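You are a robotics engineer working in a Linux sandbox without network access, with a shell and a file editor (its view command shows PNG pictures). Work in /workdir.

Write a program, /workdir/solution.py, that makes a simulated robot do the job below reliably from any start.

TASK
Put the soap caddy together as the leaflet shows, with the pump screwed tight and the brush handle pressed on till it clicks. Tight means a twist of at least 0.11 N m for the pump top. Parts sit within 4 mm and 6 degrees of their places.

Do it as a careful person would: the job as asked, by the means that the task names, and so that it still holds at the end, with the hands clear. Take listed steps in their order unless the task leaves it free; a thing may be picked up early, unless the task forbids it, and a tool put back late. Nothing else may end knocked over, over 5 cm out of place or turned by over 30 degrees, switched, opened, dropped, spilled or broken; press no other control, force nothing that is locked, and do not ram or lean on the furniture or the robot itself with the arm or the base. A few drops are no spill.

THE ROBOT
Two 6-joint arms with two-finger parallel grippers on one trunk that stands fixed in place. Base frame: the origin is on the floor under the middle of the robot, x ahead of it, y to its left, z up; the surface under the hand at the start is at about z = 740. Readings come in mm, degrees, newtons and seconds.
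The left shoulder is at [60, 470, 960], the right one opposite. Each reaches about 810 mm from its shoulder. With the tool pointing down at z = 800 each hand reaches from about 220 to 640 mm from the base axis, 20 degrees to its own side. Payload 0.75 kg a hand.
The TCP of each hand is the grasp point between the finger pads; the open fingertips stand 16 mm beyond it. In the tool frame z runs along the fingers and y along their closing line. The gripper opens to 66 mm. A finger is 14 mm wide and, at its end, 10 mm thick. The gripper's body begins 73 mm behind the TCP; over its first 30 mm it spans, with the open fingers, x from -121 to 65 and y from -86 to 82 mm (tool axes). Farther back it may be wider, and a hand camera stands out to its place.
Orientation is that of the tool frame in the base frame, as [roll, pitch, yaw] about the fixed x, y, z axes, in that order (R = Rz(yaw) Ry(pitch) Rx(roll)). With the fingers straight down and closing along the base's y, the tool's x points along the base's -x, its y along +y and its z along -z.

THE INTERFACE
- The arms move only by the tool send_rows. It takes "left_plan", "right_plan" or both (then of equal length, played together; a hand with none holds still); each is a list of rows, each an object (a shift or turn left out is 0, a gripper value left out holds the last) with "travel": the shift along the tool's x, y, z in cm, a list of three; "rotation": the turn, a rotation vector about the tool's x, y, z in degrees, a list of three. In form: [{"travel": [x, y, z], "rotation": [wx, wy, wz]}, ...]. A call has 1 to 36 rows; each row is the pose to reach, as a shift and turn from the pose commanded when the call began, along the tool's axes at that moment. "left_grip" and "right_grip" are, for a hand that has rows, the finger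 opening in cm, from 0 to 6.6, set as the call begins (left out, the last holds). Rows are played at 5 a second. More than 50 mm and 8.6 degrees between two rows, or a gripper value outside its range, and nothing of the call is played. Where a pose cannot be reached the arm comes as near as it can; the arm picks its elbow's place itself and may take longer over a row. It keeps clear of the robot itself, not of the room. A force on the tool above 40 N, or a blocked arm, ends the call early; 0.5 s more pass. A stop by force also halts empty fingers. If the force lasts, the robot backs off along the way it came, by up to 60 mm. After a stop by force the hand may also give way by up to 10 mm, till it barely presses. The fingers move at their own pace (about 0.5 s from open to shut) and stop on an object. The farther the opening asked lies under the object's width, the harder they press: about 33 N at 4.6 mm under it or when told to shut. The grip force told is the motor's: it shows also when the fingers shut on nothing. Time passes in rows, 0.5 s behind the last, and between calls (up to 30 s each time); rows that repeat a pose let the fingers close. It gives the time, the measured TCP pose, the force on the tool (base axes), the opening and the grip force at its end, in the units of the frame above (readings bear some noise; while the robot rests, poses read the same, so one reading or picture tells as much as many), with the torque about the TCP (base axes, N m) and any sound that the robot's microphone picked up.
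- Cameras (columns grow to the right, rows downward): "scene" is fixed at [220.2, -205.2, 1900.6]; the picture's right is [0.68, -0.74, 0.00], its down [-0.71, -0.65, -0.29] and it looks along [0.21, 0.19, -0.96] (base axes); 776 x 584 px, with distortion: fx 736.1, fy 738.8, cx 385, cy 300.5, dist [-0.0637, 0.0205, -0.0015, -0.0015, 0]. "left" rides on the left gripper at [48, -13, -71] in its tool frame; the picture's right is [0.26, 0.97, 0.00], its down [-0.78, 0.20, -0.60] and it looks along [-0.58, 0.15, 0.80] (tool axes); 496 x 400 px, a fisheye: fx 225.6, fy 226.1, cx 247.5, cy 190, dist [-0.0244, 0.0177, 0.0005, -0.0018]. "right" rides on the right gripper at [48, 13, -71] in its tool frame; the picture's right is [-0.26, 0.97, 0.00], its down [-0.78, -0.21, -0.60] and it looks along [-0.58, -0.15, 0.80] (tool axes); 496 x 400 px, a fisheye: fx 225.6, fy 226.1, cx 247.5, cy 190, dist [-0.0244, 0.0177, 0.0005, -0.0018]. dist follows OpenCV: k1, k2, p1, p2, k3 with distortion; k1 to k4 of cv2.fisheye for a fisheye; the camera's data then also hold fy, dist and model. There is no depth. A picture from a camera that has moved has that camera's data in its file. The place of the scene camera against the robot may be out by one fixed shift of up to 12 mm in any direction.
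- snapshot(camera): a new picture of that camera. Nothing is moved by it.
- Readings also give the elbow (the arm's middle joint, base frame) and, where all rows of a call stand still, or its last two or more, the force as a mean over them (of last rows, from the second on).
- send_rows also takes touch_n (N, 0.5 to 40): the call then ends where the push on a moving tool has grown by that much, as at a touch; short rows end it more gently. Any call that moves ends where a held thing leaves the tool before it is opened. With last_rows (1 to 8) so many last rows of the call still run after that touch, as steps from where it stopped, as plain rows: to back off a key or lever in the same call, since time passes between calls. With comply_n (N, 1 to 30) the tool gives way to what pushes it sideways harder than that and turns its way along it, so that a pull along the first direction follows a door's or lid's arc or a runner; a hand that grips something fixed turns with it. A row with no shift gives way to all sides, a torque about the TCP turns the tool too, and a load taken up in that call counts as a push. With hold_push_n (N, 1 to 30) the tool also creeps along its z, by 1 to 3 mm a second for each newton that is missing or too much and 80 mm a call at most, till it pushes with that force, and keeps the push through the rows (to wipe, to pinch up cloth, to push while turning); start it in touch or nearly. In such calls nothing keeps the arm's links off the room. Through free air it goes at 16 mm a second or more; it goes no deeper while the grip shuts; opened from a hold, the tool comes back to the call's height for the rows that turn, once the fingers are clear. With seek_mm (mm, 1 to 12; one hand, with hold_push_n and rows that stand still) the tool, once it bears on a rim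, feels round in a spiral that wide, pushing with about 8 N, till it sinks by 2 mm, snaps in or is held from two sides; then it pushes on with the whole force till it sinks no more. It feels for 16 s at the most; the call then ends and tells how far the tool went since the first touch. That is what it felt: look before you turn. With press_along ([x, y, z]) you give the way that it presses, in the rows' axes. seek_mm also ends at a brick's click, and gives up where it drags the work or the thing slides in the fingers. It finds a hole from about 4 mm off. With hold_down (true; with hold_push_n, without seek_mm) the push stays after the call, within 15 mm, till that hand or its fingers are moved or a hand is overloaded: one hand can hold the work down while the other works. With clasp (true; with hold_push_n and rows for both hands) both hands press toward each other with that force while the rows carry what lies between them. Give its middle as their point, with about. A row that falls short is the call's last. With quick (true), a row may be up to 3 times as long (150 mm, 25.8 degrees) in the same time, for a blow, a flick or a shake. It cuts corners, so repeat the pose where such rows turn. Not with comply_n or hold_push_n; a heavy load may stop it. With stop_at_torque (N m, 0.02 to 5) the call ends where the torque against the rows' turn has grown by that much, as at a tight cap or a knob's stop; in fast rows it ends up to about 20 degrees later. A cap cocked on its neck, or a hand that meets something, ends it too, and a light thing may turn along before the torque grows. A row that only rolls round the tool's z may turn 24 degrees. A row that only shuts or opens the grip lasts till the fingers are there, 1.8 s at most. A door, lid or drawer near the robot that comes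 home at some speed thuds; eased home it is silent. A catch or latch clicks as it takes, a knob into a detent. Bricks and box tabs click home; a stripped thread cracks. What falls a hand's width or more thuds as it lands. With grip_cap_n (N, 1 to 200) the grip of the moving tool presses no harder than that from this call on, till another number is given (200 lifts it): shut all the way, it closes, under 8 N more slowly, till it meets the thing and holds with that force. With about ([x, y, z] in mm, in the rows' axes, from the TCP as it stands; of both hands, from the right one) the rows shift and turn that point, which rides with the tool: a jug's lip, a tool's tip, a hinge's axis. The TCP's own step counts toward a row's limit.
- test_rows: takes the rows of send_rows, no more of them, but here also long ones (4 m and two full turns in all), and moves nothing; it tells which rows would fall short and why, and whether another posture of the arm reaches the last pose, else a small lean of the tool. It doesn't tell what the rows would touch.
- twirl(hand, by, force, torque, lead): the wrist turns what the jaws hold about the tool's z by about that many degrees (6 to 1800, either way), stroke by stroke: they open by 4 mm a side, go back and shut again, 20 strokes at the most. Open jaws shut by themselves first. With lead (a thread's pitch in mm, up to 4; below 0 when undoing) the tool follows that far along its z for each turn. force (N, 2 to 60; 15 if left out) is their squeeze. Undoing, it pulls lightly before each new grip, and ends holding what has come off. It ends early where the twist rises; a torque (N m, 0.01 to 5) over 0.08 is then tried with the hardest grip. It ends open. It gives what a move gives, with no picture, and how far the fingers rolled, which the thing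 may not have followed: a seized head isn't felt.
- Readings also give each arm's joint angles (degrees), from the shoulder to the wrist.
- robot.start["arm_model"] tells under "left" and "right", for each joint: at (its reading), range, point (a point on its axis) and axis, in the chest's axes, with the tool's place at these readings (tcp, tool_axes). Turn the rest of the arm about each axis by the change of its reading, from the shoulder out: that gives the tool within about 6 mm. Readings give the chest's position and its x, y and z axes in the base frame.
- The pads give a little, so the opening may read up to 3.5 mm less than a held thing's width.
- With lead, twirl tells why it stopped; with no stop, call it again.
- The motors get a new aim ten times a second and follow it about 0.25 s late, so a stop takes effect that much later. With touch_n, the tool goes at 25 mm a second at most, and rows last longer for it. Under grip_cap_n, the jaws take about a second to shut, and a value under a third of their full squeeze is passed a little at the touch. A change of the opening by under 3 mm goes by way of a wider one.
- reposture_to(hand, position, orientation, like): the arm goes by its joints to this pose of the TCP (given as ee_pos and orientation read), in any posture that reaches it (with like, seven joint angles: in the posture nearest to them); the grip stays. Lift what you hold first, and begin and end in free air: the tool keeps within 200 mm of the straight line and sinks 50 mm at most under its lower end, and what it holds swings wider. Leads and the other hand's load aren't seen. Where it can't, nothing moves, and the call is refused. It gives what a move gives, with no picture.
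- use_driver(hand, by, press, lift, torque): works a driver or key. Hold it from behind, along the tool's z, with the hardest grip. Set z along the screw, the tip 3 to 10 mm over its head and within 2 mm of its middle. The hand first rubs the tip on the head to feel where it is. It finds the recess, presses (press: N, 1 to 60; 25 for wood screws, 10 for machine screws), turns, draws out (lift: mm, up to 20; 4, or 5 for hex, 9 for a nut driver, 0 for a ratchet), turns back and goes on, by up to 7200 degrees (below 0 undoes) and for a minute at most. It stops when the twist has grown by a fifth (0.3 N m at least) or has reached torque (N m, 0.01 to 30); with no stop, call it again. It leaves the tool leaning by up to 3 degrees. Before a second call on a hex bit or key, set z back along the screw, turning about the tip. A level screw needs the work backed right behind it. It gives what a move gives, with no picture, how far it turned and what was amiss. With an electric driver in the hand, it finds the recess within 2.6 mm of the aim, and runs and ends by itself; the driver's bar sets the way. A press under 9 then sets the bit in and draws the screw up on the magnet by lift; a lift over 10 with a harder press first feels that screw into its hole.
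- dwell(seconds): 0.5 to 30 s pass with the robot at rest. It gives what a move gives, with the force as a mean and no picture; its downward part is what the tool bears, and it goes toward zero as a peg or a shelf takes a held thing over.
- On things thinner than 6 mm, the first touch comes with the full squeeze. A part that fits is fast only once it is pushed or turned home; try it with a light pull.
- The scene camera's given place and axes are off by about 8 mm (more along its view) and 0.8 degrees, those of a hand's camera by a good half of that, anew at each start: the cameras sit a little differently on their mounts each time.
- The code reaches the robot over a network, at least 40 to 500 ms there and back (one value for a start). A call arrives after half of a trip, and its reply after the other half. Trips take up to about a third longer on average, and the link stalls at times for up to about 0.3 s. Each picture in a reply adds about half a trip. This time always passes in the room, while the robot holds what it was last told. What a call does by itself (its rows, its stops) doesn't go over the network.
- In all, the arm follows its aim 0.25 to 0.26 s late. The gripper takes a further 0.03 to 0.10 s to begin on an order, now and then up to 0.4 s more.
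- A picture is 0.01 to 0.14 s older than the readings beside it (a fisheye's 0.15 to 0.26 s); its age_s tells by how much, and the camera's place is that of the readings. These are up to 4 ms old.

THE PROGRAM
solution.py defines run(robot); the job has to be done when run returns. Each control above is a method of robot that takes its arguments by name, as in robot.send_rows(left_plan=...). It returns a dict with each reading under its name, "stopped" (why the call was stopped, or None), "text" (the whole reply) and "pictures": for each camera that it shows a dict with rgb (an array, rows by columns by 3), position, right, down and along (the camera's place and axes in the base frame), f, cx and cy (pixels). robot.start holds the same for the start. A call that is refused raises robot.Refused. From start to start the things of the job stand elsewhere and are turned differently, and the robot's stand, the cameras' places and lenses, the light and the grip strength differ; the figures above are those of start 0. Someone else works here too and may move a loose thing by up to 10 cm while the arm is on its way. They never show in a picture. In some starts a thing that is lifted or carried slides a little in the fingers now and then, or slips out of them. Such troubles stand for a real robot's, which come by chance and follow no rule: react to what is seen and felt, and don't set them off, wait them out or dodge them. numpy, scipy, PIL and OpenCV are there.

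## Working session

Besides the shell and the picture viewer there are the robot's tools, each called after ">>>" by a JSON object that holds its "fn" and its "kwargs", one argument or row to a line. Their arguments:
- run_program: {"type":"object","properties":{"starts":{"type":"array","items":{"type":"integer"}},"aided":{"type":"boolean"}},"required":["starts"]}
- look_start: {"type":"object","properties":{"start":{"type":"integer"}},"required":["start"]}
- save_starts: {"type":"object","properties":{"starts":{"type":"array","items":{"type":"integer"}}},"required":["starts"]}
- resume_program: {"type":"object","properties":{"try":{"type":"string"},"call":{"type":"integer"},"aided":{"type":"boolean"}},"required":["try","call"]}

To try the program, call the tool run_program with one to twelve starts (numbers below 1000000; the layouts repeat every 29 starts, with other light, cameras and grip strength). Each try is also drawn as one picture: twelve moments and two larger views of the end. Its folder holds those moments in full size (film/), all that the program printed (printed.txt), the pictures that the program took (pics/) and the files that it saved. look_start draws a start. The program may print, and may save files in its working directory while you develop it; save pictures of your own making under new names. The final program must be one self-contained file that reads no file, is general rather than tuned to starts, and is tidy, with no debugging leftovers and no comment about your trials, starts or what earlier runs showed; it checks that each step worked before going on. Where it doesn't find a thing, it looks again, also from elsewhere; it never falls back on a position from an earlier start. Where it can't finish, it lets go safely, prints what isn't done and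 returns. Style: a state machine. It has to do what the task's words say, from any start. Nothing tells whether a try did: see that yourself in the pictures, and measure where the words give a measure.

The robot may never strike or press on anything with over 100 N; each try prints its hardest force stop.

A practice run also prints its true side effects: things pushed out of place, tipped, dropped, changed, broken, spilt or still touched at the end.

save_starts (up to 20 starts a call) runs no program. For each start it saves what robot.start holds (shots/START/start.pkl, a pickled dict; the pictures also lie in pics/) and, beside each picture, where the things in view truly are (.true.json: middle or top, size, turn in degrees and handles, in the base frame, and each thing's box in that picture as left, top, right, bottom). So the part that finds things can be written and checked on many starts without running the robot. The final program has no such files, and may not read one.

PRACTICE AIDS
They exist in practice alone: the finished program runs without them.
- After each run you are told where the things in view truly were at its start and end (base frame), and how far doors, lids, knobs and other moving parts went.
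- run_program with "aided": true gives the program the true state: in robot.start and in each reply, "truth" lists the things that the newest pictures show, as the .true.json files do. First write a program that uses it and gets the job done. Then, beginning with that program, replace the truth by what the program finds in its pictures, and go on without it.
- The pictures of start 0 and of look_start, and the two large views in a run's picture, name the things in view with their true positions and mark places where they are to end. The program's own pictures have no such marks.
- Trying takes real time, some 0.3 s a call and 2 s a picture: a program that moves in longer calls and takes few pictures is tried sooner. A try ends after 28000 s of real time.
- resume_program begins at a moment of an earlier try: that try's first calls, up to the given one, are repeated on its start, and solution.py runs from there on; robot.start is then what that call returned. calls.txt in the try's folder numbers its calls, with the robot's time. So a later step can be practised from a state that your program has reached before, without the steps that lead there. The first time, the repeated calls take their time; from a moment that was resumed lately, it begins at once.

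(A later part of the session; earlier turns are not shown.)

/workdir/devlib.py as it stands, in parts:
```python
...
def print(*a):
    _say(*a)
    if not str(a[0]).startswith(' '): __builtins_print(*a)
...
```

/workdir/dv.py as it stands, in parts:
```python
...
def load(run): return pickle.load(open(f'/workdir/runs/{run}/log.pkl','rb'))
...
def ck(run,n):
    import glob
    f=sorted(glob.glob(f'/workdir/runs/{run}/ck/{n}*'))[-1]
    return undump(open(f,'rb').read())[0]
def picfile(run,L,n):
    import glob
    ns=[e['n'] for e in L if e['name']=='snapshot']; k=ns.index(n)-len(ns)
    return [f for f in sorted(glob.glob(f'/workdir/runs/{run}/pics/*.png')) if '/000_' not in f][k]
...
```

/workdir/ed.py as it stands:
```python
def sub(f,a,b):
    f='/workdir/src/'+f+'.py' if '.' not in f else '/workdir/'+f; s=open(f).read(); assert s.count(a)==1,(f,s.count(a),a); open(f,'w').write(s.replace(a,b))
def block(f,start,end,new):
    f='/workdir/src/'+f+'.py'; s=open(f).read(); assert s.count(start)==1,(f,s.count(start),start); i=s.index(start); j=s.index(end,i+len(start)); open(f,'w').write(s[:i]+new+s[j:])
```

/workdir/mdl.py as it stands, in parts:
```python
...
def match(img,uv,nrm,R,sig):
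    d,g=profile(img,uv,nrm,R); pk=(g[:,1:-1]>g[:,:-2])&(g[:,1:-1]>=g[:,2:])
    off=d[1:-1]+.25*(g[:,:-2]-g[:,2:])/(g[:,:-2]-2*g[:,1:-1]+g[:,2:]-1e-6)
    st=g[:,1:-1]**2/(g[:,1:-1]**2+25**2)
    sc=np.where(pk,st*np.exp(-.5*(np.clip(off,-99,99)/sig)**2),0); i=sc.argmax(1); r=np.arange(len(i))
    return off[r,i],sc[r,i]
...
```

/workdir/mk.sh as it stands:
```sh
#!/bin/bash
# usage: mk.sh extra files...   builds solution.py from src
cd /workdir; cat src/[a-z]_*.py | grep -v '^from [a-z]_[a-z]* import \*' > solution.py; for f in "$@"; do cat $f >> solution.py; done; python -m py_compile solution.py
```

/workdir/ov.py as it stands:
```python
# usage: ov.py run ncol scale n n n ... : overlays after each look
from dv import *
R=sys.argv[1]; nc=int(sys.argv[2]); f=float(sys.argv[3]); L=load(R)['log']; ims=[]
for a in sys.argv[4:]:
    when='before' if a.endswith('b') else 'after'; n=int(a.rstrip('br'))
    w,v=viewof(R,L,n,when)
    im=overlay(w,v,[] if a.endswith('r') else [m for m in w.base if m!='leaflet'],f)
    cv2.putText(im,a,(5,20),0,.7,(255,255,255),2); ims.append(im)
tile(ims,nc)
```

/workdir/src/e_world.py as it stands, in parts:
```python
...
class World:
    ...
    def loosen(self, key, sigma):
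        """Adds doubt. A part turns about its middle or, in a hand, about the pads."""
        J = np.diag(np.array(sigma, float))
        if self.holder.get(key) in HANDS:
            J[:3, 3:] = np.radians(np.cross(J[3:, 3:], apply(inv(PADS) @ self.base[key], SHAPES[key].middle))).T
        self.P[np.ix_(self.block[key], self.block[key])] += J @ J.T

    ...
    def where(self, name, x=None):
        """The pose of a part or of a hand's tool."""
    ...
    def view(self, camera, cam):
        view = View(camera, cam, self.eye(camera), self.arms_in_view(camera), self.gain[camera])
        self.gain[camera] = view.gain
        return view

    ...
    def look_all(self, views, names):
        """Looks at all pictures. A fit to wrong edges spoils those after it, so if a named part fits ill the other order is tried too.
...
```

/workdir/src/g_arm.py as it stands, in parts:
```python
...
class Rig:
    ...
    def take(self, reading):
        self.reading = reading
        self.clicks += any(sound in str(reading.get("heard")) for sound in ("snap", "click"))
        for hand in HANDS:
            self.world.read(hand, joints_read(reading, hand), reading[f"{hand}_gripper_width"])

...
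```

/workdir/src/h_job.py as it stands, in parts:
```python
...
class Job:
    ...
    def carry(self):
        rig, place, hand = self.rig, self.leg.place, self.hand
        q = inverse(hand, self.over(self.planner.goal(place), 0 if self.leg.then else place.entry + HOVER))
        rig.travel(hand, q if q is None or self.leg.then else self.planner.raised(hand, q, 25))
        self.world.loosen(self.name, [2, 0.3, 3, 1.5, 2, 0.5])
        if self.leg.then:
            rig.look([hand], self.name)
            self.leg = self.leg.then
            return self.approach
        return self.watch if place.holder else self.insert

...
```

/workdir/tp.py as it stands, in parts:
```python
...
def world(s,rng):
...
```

```bash
cd /workdir && export OMP_NUM_THREADS=1 OPENBLAS_NUM_THREADS=1; python ov.py 041_start179 2 2 428 429 432 433; sed -n 1,330p src/e_world.py
```

```text
from d_view import *
# ---------------------------------------------------------------- the estimate of the world

MOUNT = {"left": pose((48.0, -12.7, -70.0), from_vector((-31.15, -23.96, 72.45))),
         "right": pose((48.0, 12.8, -70.5), from_vector((-25.68, -33.37, 100.82)))}
# Independent causes of error in an arm's six joints and in its shoulder's place. The wrist is off by some degrees,
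# but the fingertips only by some millimetres.
ARM_ERRORS = np.r_[[[-1.05, 0, 0, 3.7, 0, 0, 0, -3.7, 0], [0, 0, 0, 0, 2.2, 0, 7.1, 0, 0]], np.diag([0.3, 0.4, 0.45, 0.5, 0.5, 2.8, 2, 2, 2])]
JOINT_PLAY = np.array([0.2, 0.2, 0.25, 0.35, 0.35, 0.35])
PADS = pose(8 * UP)
PICTURE_ERROR = np.diag([0.08, 0.08, 0.08, 0.05, 0.05, 0.05]) ** 2
SURE_FIT, GOOD_FIT, FAIR_FIT = 0.75, 0.66, 0.58  # shares of a part's edges that the picture bears out

# How each part lies on the table: its poses at yaw 0, the yaws worth trying, and the doubt in its height and lean.
FLAT = (0.2, 0.2)
ANY_YAW, HALF_TURN = range(0, 360, 10), range(0, 180, 10)
RESTS = {"leaflet": ([I4], range(-105, -74, 3), (4.0, 1.5)), "dish": ([I4], ANY_YAW, FLAT), "frame": ([I4], HALF_TURN, FLAT),
         "grid": ([I4], HALF_TURN, FLAT), "stand": ([I4], ANY_YAW, FLAT),
         "bottle": ([I4], [0], FLAT), "handle": ([I4], [0], FLAT), "head": ([I4], [0], FLAT),
         "rail": ([pose((0, 0, 4.0), rot_x(-87.9))], ANY_YAW, (0.7, 0.7)),
         "pump": ([pose((0, 0, 26.0), rot_y(98) @ rot_z(a)) for a in (-13, 193)], ANY_YAW, (5.0, 12.0))}
PARTITIONS = ("partition 1", "partition 2")
RESTS.update(dict.fromkeys(PARTITIONS, ([pose((0, 0, 2.5), rot_y(90 * u)) for u in SIDES], HALF_TURN, FLAT)))
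REVERSIBLE = ("grid", "frame", *PARTITIONS)
PLACED = (*REVERSIBLE, "bottle", "pump", "head", "handle", "rail")


def resting(name, rest, xy, yaw):
    """The pose of a part that lies on the table in this way with its middle over xy."""
    M = pose((0, 0, TABLE), rot_z(yaw)) @ rest
    return shifted(M, [*(xy - apply(M, SHAPES[name].middle)[:2]), 0])


def upright(name, M):
    """The same pose, but the right way up if the part is alike at both ends."""
    middle = SHAPES[name].middle
    return M @ pose(middle, rot_x(180)) @ pose(-middle) if M[2, 2] < 0 and name in REVERSIBLE else M


def unlike(name, A, B):
    """How far the surface of a part at one pose strays from that at another."""
    return SHAPES[name].distances(apply(inv(B) @ A, SHAPES[name].skin[:, :3])).max()


def distinct(name, poses, count):
    """The first so many of a part's poses that differ from each other."""
    found = []
    for M in poses:
        if len(found) < count and all(unlike(name, M, N) > 6 for N in found):
            found.append(M)
    return found


def spun(M, point, angles):
    """Pose M turned about the vertical through a point, by each of the angles."""
    return [pose(point, rot_z(a)) @ shifted(M, -point) for a in angles]


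def camera_pose(cam):
    return pose(cam["position"], Rotation.from_matrix(np.column_stack([cam[k] for k in ("right", "down", "along")])).as_matrix())


class World:
    """A Kalman filter over the errors of both arms, of the cameras' mounts and of the parts' poses.

    Each part's pose is kept against its holder: the table (None), a hand or another part.
    """

    def __init__(self, scene):
        keys = ["scene"] + [(hand, k) for hand in HANDS for k in ("joints", "shoulder", "play", "mount")] + list(SHAPES)
        ends = np.cumsum([3 if key[-1] == "shoulder" else 6 for key in keys])
        self.block = dict(zip(keys, np.split(np.arange(ends[-1]), ends[:-1])))
        self.x, self.P = np.zeros(ends[-1]), np.zeros((ends[-1], ends[-1]))
        self.scene = camera_pose(scene)
        self.base, self.holder, self.q, self.opening, self.lost = {}, {}, {}, {}, []
        self.forget("scene", [8, 8, 12, 0.7, 0.7, 0.7])
        for hand in HANDS:
            k = np.r_[self.block[hand, "joints"], self.block[hand, "shoulder"]]
            self.P[np.ix_(k, k)] = ARM_ERRORS.T @ ARM_ERRORS
            self.forget((hand, "play"), JOINT_PLAY)
            self.forget((hand, "mount"), [3.8, 3.0, 4.5, 0.3, 0.25, 0.3])
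        self.gain = {camera: np.ones(3) for camera in ("scene", *HANDS)}
        self.random = np.random.default_rng(0)

    # -- bookkeeping

    @property
    def x(self):
        return self._x

    @x.setter
    def x(self, x):
        self._x = x
        SHOULDER.update({hand: SHOULDER_READ[hand] + x[self.block[hand, "shoulder"]] for hand in HANDS})

    def forget(self, key, sigma):
        k = self.block[key]
        self.x[k], self.P[k], self.P[:, k] = 0, 0, 0
        self.loosen(key, sigma)

    def loosen(self, key, sigma):
        """Adds doubt. A part turns about its middle or, in a hand, about the pads."""
        J = np.diag(np.array(sigma, float))
        if self.holder.get(key) in HANDS:
            J[:3, 3:] = np.radians(np.cross(J[3:, 3:], apply(inv(PADS) @ self.base[key], SHAPES[key].middle))).T
        self.P[np.ix_(self.block[key], self.block[key])] += J @ J.T

    def put(self, name, M, holder, sigma):
        """Sets a part's pose (given in the base frame); sigma is its doubt along and about the holder's axes."""
        self.base[name], self.holder[name] = M if holder is None else inv(self.where(holder)) @ M, holder
        self.forget(name, sigma)
        self.lost = [n for n in self.lost if n != name]
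        for partition, slot in zip(PARTITIONS, STAND_SLOTS):
            if name == "stand" and partition not in self.base:
                self.put(partition, M @ slot, name, [0.5, 1, 0.2, 0.5, 1.5, 1])

    def lose(self, name):
        """Enters a part as lost near where it was last."""
        self.put(name, self.where(name), None, [5] * 6)
        self.lost.append(name)

    def expect(self, name, M, sigma):
        """Takes in that a part lies at a pose in its holder's frame, within sigma."""
        k, middle, now = self.block[name], SHAPES[name].middle, inv(self.where(self.holder[name])) @ self.where(name)
        gain = self.P[:, k] @ np.linalg.inv(self.P[np.ix_(k, k)] + np.diag(sigma) ** 2)
        self.x = self.x + gain @ np.r_[apply(M, middle) - apply(now, middle), to_vector(M[:3, :3] @ now[:3, :3].T)]
        self.P = self.P - gain @ self.P[k]

    def saved(self):
        return [v.copy() for v in (self.x, self.P, self.base, self.holder, self.lost)]

    def restore(self, saved):
        self.x, self.P, self.base, self.holder, self.lost = (v.copy() for v in saved)

    def swap(self, a, b):
        """Exchanges the names of two like parts."""
        order = np.arange(len(self.x))
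        order[self.block[a]], order[self.block[b]] = self.block[b], self.block[a]
        self.x, self.P = self.x[order], self.P[np.ix_(order, order)]
        for table in (self.base, self.holder):
            table[a], table[b] = table[b], table[a]

    def read(self, hand, q, opening):
        """Takes an arm's readings; the play in its joints is known the less the farther they have moved."""
        if hand in self.q:
            moved = np.abs(q - self.q[hand])
            keep = np.exp(-(moved + 0.2 * moved.max()) / 40)
            k = self.block[hand, "play"]
            self.x[k] *= keep
            self.P[k] *= keep[:, None]
            self.P[:, k] *= keep
            self.loosen((hand, "play"), JOINT_PLAY * np.sqrt(1 - keep**2))
        self.q[hand], self.opening[hand] = q, opening

    def joint_error(self, hand, x=None):
        x = self.x if x is None else x
        return x[self.block[hand, "joints"]] + x[self.block[hand, "play"]]

    def joints(self, hand, x=None):
        """An arm's true joint angles."""
        return self.q[hand] + self.joint_error(hand, x)

    def where(self, name, x=None):
        """The pose of a part or of a hand's tool."""
        x = self.x if x is None else x
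        if name in HANDS:
            return shifted(forward(name, self.joints(name, x)), (x - self.x)[self.block[name, "shoulder"]])
        d, M, middle = x[self.block[name]], self.base[name], SHAPES[name].middle
        R = from_vector(d[3:]) @ M[:3, :3]
        M = pose(apply(M, middle) + d[:3] - R @ middle, R)
        return M if self.holder[name] is None else self.where(self.holder[name], x) @ M

    def mount(self, hand, x=None):
        d = (self.x if x is None else x)[self.block[hand, "mount"]]
        return pose(MOUNT[hand][:3, 3] + d[:3], from_vector(d[3:]) @ MOUNT[hand][:3, :3])

    def eye(self, camera, x=None):
        if camera == "scene":
            return self.scene @ nudge((self.x if x is None else x)[self.block["scene"]])
        return self.where(camera, x) @ self.mount(camera, x)

    def shape(self, name):
        return finger_shape(round(4 * self.opening[name]) / 4) if name in HANDS else SHAPES[name]

    def riders(self, name):
        """All parts that move with this part or hand."""
        direct = [n for n in self.base if self.holder[n] == name]
        return direct + [n for d in direct for n in self.riders(d)]

    def held(self, hand):
        return next(iter(self.riders(hand)), None)

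    def root(self, name):
        """The hand, or the part on the table, that carries a part."""
        return self.root(self.holder[name]) if self.holder.get(name) else name

    def known(self):
        """The parts that aren't lost."""
        gone = self.lost + [n for name in self.lost for n in self.riders(name)]
        return [n for n in self.base if n not in gone]

    def parts(self, without=(), x=None):
        """Shape and pose of the parts."""
        return [(SHAPES[n], self.where(n, x)) for n in self.known() if n not in without]

    def arm(self, hand, x=None):
        things = arm_things(hand, self.joints(hand, x), self.opening[hand])
        return [(shape, shifted(M, (self.where(hand, x) - things[0][1])[:3, 3])) for shape, M in things]

    def scenery(self, camera, without=(), x=None):
        """All that can get into a camera's view."""
        return self.parts(without, x) + self.arms_in_view(camera, x)

    def arms_in_view(self, camera, x=None):
        return [thing for hand in HANDS for thing in self.arm(hand, x)[:1 if hand == camera else 4]]

    def causes(self, name):
        """The blocks of the state that a pose depends on."""
        if name is None:
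            return []
        if name in HANDS:
            return [(name, "joints"), (name, "shoulder"), (name, "play")]
        return [name] + (self.causes(self.holder[name]) if name != "scene" else [])

    def linearised(self, function, keys, x):
        """A pose that depends on the state, and its rates of change in its own axes."""
        M, H = function(x), np.zeros((6, len(x)))
        back = inv(M)
        for i in np.concatenate([self.block[k] for k in set(keys)]):
            y = x.copy()
            y[i] += 1e-3
            D = (back @ function(y) - I4) / 1e-3
            H[:, i] = np.r_[D[:3, 3], np.degrees([D[2, 1], D[0, 2], D[1, 0]])]
        return M, H

    def seen_from(self, camera, name, x):
        """The pose of a thing's middle in a camera's frame, linearised."""
        keys = self.causes(name) + self.causes(camera) + ([(camera, "mount")] if camera in HANDS else [])
        middle = pose(self.shape(name).middle)
        return self.linearised(lambda y: inv(self.eye(camera, y)) @ self.where(name, y) @ middle, keys, x)

    def doubt(self, name, point, other):
        """The covariance of a point of one thing, and of its turn, against another thing, in the first one's axes."""
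        keys = self.causes(name) + self.causes(other)
        H = self.linearised(lambda y: inv(self.where(other, y)) @ self.where(name, y) @ pose(point), keys, self.x)[1]
        return H @ self.P @ H.T

    # -- looking

    def view(self, camera, cam):
        view = View(camera, cam, self.eye(camera), self.arms_in_view(camera), self.gain[camera])
        self.gain[camera] = view.gain
        return view

    def edges(self, view, name, x, reach):
        back = inv(self.eye(view.camera, x))
        things = [(shape, back @ M) for shape, M in self.scenery(view.camera, x=x)]
        return Edges(view, self.shape(name), back @ self.where(name, x), things, reach)

    def fit(self, view, name, guess=None):
        """Fits a thing's edges in a picture, from the estimate or from a guess at its pose.

        Gives the share of its edges that were met, their length in pixels, and the state and covariance that follow.
        """
        x = self.x
        M, H = self.seen_from(view.camera, name, x)
        cloud = H @ self.P @ H.T + PICTURE_ERROR
        if guess is not None:
            aim = inv(self.eye(view.camera)) @ guess @ pose(self.shape(name).middle)
            share = np.linalg.inv(cloud + np.diag([2.0, 2, 2, 3, 3, 3]) ** 2)
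            x, cloud = x + self.P @ H.T @ share @ between(M, aim), cloud - cloud @ share @ cloud
        for turn in range(3):
            M, H = self.seen_from(view.camera, name, x)
            spread, mean = H @ self.P @ H.T + PICTURE_ERROR, H @ (self.x - x)
            moves, blurs, reach = np.zeros((1, 6)), (1.0, 0.7, 0.5, 0.4), 4
            if turn == 0:
                rates = self.edges(view, name, x, 1).rates
                if len(rates) < 8:
                    return 0.0, 0.0, self.x, self.P
                wide = np.sqrt(np.percentile(np.einsum("ni,ij,nj->n", rates, cloud, rates), 80))
                reach = np.clip(3 * wide, 4, 30)
            edges = self.edges(view, name, x, reach)
            if edges.count < 8:
                return 0.0, 0.0, self.x, self.P
            if turn == 0 and wide > 0.6:
                blur = np.clip(wide / 3, 0.8, 3.5)
                moves = self.random.multivariate_normal(np.zeros(6), 1.3 * cloud, int(np.clip(150 * wide, 100, 1200)), method="eigh")
                moves = np.r_[moves[np.argsort(-edges.worth(moves, blur))[:15]], np.zeros((1, 6))]
                blurs = np.geomspace(blur, 0.5, 7)
            trust = 1 / 12 if turn == 0 else 1 / (12 + edges.length.sum() / 20)
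            moves, information = edges.settle(moves, mean, spread, blurs, trust)
            strain = np.einsum("ki,ij,kj->k", moves - mean, np.linalg.inv(spread), moves - mean)
            k = np.argmax(edges.worth(moves, 0.5) - strain / 2)
            x = self.x + self.P @ H.T @ np.linalg.solve(spread, moves[k] - mean)
        information = information[k]
        link = self.P @ H.T
        P = self.P - link @ np.linalg.solve(np.eye(6) + information @ spread, information) @ link.T
        self.last = (edges, moves[k], strain[k])  # DEV
        return edges.share(moves[k]), edges.length.sum(), x, (P + P.T) / 2

    def find_fingers(self, view):
        """Learns how a hand's camera sits from the dark outline of the fingers. Gives whether they fitted."""
        hand, k = view.camera, self.block[view.camera, "mount"]
        points, along, _ = self.shape(hand).samples(np.zeros(3))
        back = inv(self.mount(hand))
        uv = project(view.cam, apply(back, points))
        normal = unit(project(view.cam, apply(back, points + 0.01 * along)) - uv)[:, ::-1] * [-1, 1]
        normal *= np.sign(points[:, 1:2])
        shifts = np.stack(np.meshgrid(*(np.arange(-n, n + 1.0) for n in (14, 11, 16))), -1).reshape(-1, 3)
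        light = cv2.GaussianBlur(np.log(view.rgb.max(2) + 15) - view.like[..., ROBOT], (0, 0), 1)
        uv = project(view.cam, apply(back, points[::2] - shifts[:, None]))
        contrast = np.tanh(sampled(light, uv + 2 * normal[::2]) - sampled(light, uv - 2 * normal[::2])).mean(1)
        before = self.saved()
        self.x[k[:3]] += shifts[contrast.argmax()]
        self.P[k[:3]] = self.P[:, k[:3]] = 0
        self.loosen((hand, "mount"), [1.2, 1.2, 1.2, 0, 0, 0])
        share, _, self.x, self.P = self.fit(view, hand)
        if share < 0.8:
            self.restore(before)
        return share >= 0.8

    def refine(self, view, name):
        """Fits a thing where it is expected, and takes the fit over if it is good. Gives the share of its edges that were met."""
        rates = self.edges(view, name, self.x, 1).rates
        if len(rates) < 8:
            return 0.0
        H = self.seen_from(view.camera, name, self.x)[1]
        guess, on_table = None, self.holder[name] is None
        if on_table and np.percentile(np.einsum("ni,ij,nj->n", rates, H @ self.P @ H.T, rates), 80) > 7**2:
            middle = apply(self.where(name), SHAPES[name].middle)
```

View /workdir/v/a.png

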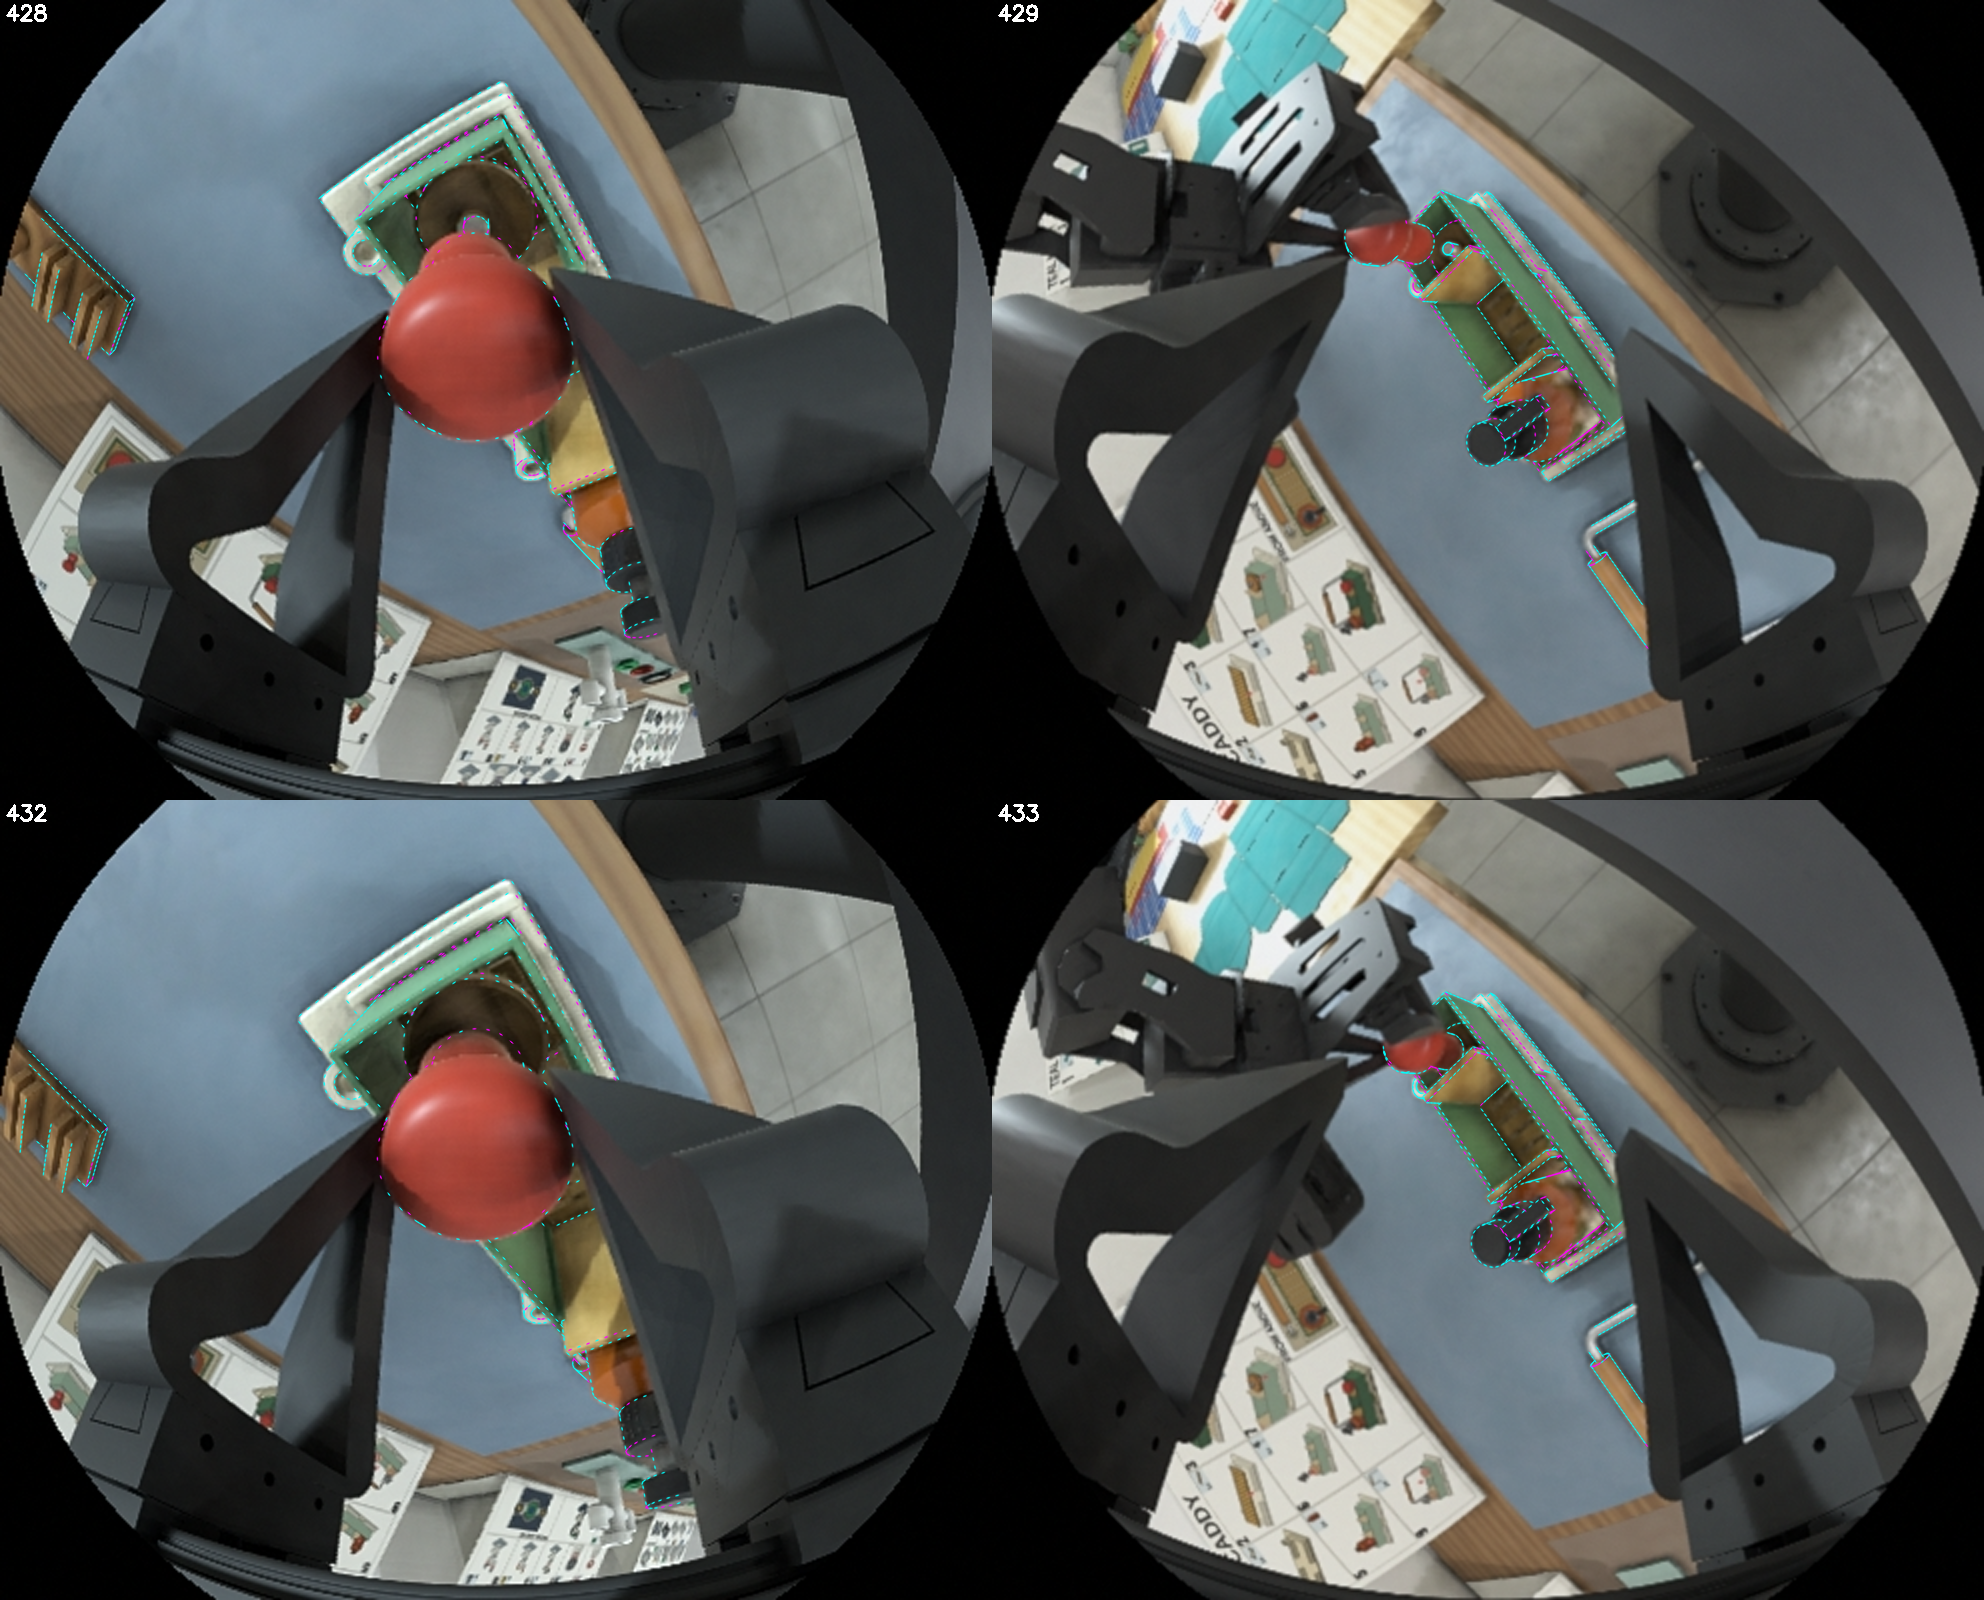

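```bash
cd /workdir && export OMP_NUM_THREADS=1 OPENBLAS_NUM_THREADS=1; sed -n 330,450p src/e_world.py; cat > t27.py <<'E'
from dv import *
import glob,re
def pic(run,L,n):
    e=[e for e in L if e['n']==n][0]; c=e['k']['camera']; cam=dict(e['r']['pictures'][c]); cam['rgb']=cv2.imread(picfile(run,L,n))[...,::-1].copy(); return c,cam
def tilt(w): return np.degrees(np.arccos(w.where('handle')[2,2]))
for R in sys.argv[1:]:
    d='runs/'+R; L=load(R)['log']; E={e['n']:e for e in L}
    n=[int(m[1]) for l in open(d+'/trace.txt') if (m:=re.match(r'(\d+) insert handle',l))][0]
    sn=[e['n'] for e in L if e['name']=='snapshot' and e['n']>n][:4]
    out=R+' true '+str([t.get('tilt') for t in E[sn[2]]['r']['truth'] if t['name']=='brush handle'])
    for extra in (0,3.5,6):
        job=ck(R,f'{n:03d}_insert'); w=job.world
        w.loosen('handle',[0,0,0,extra/2,extra,0])
        res=[]
        for pair in (sn[:2],sn[2:]):
            for e in L:
                if n<e['n']<pair[0] and e['name']!='snapshot': job.rig.take(e['r'])
            n0=n
            views=[w.view(*pic(R,L,k)) for k in pair]
            seen,named=w.look_all(views,('head','handle'))
            res.append(f'{tilt(w):.1f} {np.round(named["handle"],2)}')
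        out+=f' | {extra}: '+' '.join(res)
    print(out,flush=True)
E
python t27.py 041_start179 041_start180 041_start5156 040_start174 041_start81 041_start57
```

```text
            middle = apply(self.where(name), SHAPES[name].middle)
            score, guess = self.search(view, name, spun(self.where(name), middle, (-6, -3, 0, 3, 6)), 60)[0]
            if score < 0.25:
                return 0.0
        if on_table:
            height, lean = RESTS[name][2]
            self.loosen(name, [0.3, 0.3, height / 20, lean / 10, lean / 10, 0.2])
        share, length, x, P = self.fit(view, name, guess)
        self.note = f"{name} {share:.2f}/{self.last[2]:.0f}" if length else ""  # DEV
        if share >= GOOD_FIT and length > 40:
            self.x, self.P = x, P
        return share * (length > 40)

    def shows(self, view, name):
        """Whether enough of a part should be in a picture to tell if it is there."""
        return self.edges(view, name, self.x, 1).telling.sum() > (60 if view.camera == "scene" else 130)

    def look(self, view, first=()):
        """Refines all parts that show well in a picture, the largest first. Gives how well each of them fitted."""
        size = {n: self.edges(view, n, self.x, 1).length.sum() for n in self.known() if n != "leaflet"}
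        order = sorted((n for n in size if size[n] > 150 or n in first), key=lambda n: (n not in first, -size[n]))
        self.notes = []  # DEV
        shares = {}
        for name in order:
            self.note = name + " -"  # DEV
            shares[name] = self.refine(view, name)
            self.notes.append(self.note)  # DEV
        view.eye = self.eye(view.camera)
        return shares

    def look_all(self, views, names):
        """Looks at all pictures. A fit to wrong edges spoils those after it, so if a named part fits ill the other order is tried too.

        Gives the parts that were seen, and for each named part how well it fitted in the pictures that should show it.
        """
        before, results = self.saved(), []
        for order in (views, views[::-1])[:len(views)]:
            self.restore(before)
            looks = {view: self.look(view, names) for view in order}
            named = {name: [looks[view].get(name, 0) for view in views if self.shows(view, name)] for name in names}
            seen = {name for look in looks.values() for name in look if look[name] >= GOOD_FIT}
            results.append((np.mean(sum(named.values(), []) or [0]), self.saved(), seen, named))
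            if min(sum(named.values(), [1])) > 0.85:
                break
        _, state, seen, named = max(results, key=lambda result: result[0], default=(0, before, set(), {}))
        self.restore(state)
        return seen, named

    def colour_match(self, view, name):
        """How well a picture's colours suit a part, at points spread over what is in sight of it."""
        eye, M = self.eye(view.camera), self.where(name)
        points = apply(M, SHAPES[name].skin[:, :3])
        rays = unit(points - eye[:3, 3])
        far, what = cast_all([(SHAPES[name], M)], eye[:3, 3], rays)
        uv, seen = in_sight(view.cam, apply(inv(eye), points))
        seen &= far < cast_all(self.scenery(view.camera, [name]), eye[:3, 3], rays)[0]
        col, row = np.rint(uv[seen]).astype(int).T
        return view.like[row, col, what[seen]]

    def credible(self, views, name):
        """Whether a loose part rests on something, and where a hand's camera has it in sight and sees its colours."""
        M, views = self.where(name), [view for view in views if view.camera in HANDS]
        lowest = apply(M, SHAPES[name].corners)[:, 2].min() - TABLE
        rests = -8 < lowest < 6 or lowest > 0 and clearance([(SHAPES[name], M)], self.parts([name] + self.riders(name)), 6) < 6
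        return rests and sum(self.edges(view, name, self.x, 1).telling.sum() for view in views) > 60 \
            and np.concatenate([self.colour_match(view, name) for view in views]).mean() > 0.35

    def agreement(self, views, name):
        """The share of a part's edges that the pictures bear out, all in all."""
        shares, lengths = np.array([self.fit(view, name)[:2] for view in views]).T
        return shares @ lengths**0.5 / (np.sum(lengths**0.5) + 0.5)

    # -- searching

    def search(self, view, name, poses, radius, cell=2.0):
        """The poses, each moved over the table to where the colours of the part and its riders suit best."""
        group = [name] + self.riders(name)
        shapes = [(SHAPES[n], inv(self.where(name)) @ self.where(n)) for n in group]
        return view.search(self.eye(view.camera), shapes, self.scenery(view.camera, group), poses, radius, cell)

    def find(self, view, name, spots, radius, least=FAIR_FIT):
        """Searches for a part that rests on the table near one of the spots, and keeps it if it is found."""
        rests, yaws, (height, lean) = RESTS[name]
        before, sigma = self.saved(), [25, 25, height, lean, lean, 10]
        self.put(name, I4, None, sigma)
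        rough = [self.search(view, name, [resting(name, r, xy, a) for a in yaws], radius, 3.0)[0] for xy in spots for r in rests]
        rough = [M for score, M in sorted(rough, key=lambda f: -f[0])[:4] if score > 0.15]
        trials = []
        for M, flip in itertools.product(rough, (0, 180) if name in ("dish", "stand") else (0,)):
            middle = apply(M, SHAPES[name].middle)
            score, M = self.search(view, name, spun(M, middle, flip + np.arange(-9, 10, 3) if len(yaws) > 1 else [0]), 14)[0]
            if score > 0.2 and not any(norm(between(M, t[2])) < 5 for t in trials):
                self.put(name, M, None, sigma)
                share, length, x, P = self.fit(view, name, M)
                trials.append((score + share * (length > 30), share, M, x, P))
        self.trials = sorted([t[:2] for t in trials])[::-1]  # DEV
        best = max(trials, key=lambda t: t[0], default=None)
        if best is None or best[0] < 1.08 or best[1] < least:
            self.restore(before)
            return False
        self.base[name], self.x, self.P = best[2:]
        self.loosen(name, [2, 2, height / 2, lean / 1.5, lean / 1.5, 2])
        return True

    def sighted(self, view, name, spots):
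        """The pose in which a part seems to rest on the table, in a list that is empty if it doesn't show."""
        before = self.saved()
        poses = [self.where(name)] if self.find(view, name, spots, 95) else []
        self.restore(before)
        return poses

    def strayed(self, views, name):
        """The likeliest poses of a part that has slid between the fingers, or of the pump that has turned on its bottle."""
        M, holder = self.where(name), self.holder[name]
        plane, angles, reach = M, range(0, 360, 5), 4
        if holder in HANDS:
            plane, angles, reach = self.where(holder) @ PADS @ pose(R=rot_x(90)), both_ways(42, 3), 36
        poses = [plane @ pose(R=rot_z(a)) @ inv(plane) @ M for a in angles]
        shifts = np.array([plane[:3, :2] @ xy for xy in itertools.product(both_ways(reach, 2), repeat=2) if np.hypot(*xy) < reach + 1])
        scores = sum(view.outline_match(SHAPES[name], poses, shifts, self.parts([name] + self.riders(name))) for view in views)
        best = zip(*np.unravel_index(np.argsort(-scores, axis=None)[:300], scores.shape))
041_start179 true [5] | 0: 0.4 [0.8] 0.2 [0.83] | 3.5: 4.2 [0.91] 4.0 [0.93] | 6: 4.4 [0.93] 4.2 [0.94]
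041_start180 true [2] | 0: 0.7 [0.57 0.86] 7.6 [0.59 0.82] | 3.5: 6.3 [0.82 0.91] 1.9 [0.77 0.9 ] | 6: 6.4 [0.88 0.92] 1.6 [0.8 0.9]
041_start5156 true [0] | 0: 0.5 [0.93] 0.0 [0.94] | 3.5: 0.5 [0.93] 0.0 [0.94] | 6: 0.5 [0.93] 0.0 [0.94]
040_start174 true [1] | 0: 0.8 [0.95] 0.1 [0.93 0.93] | 3.5: 1.0 [0.95] 0.1 [0.92 0.93] | 6: 1.0 [0.95] 0.1 [0.92 0.93]
041_start81 true [1] | 0: 0.7 [0.93] 0.4 [0.94] | 3.5: 0.6 [0.93] 0.4 [0.95] | 6: 0.7 [0.93] 0.4 [0.95]
041_start57 true [1] | 0: 0.9 [0.93 0.99] 0.4 [0.87] | 3.5: 0.9 [0.93 0.99] 0.4 [0.87] | 6: 0.9 [0.93 0.99] 0.4 [0.87]
```

```bash
cd /workdir && python - <<'E'
from ed import *
sub('h_job',"self.world.loosen(self.name, [2, 0.3, 3, 1.5, 2, 0.5])","self.world.loosen(self.name, [2, 0.3, 3, 2, 4.5, 0.5])")
E
./mk.sh devlib.py && cp -r src src_v6 && cat dev.json && df -h /workdir | tail -1
```

```text
{}
/dev/vda        252G   12G   70G  14% /
```

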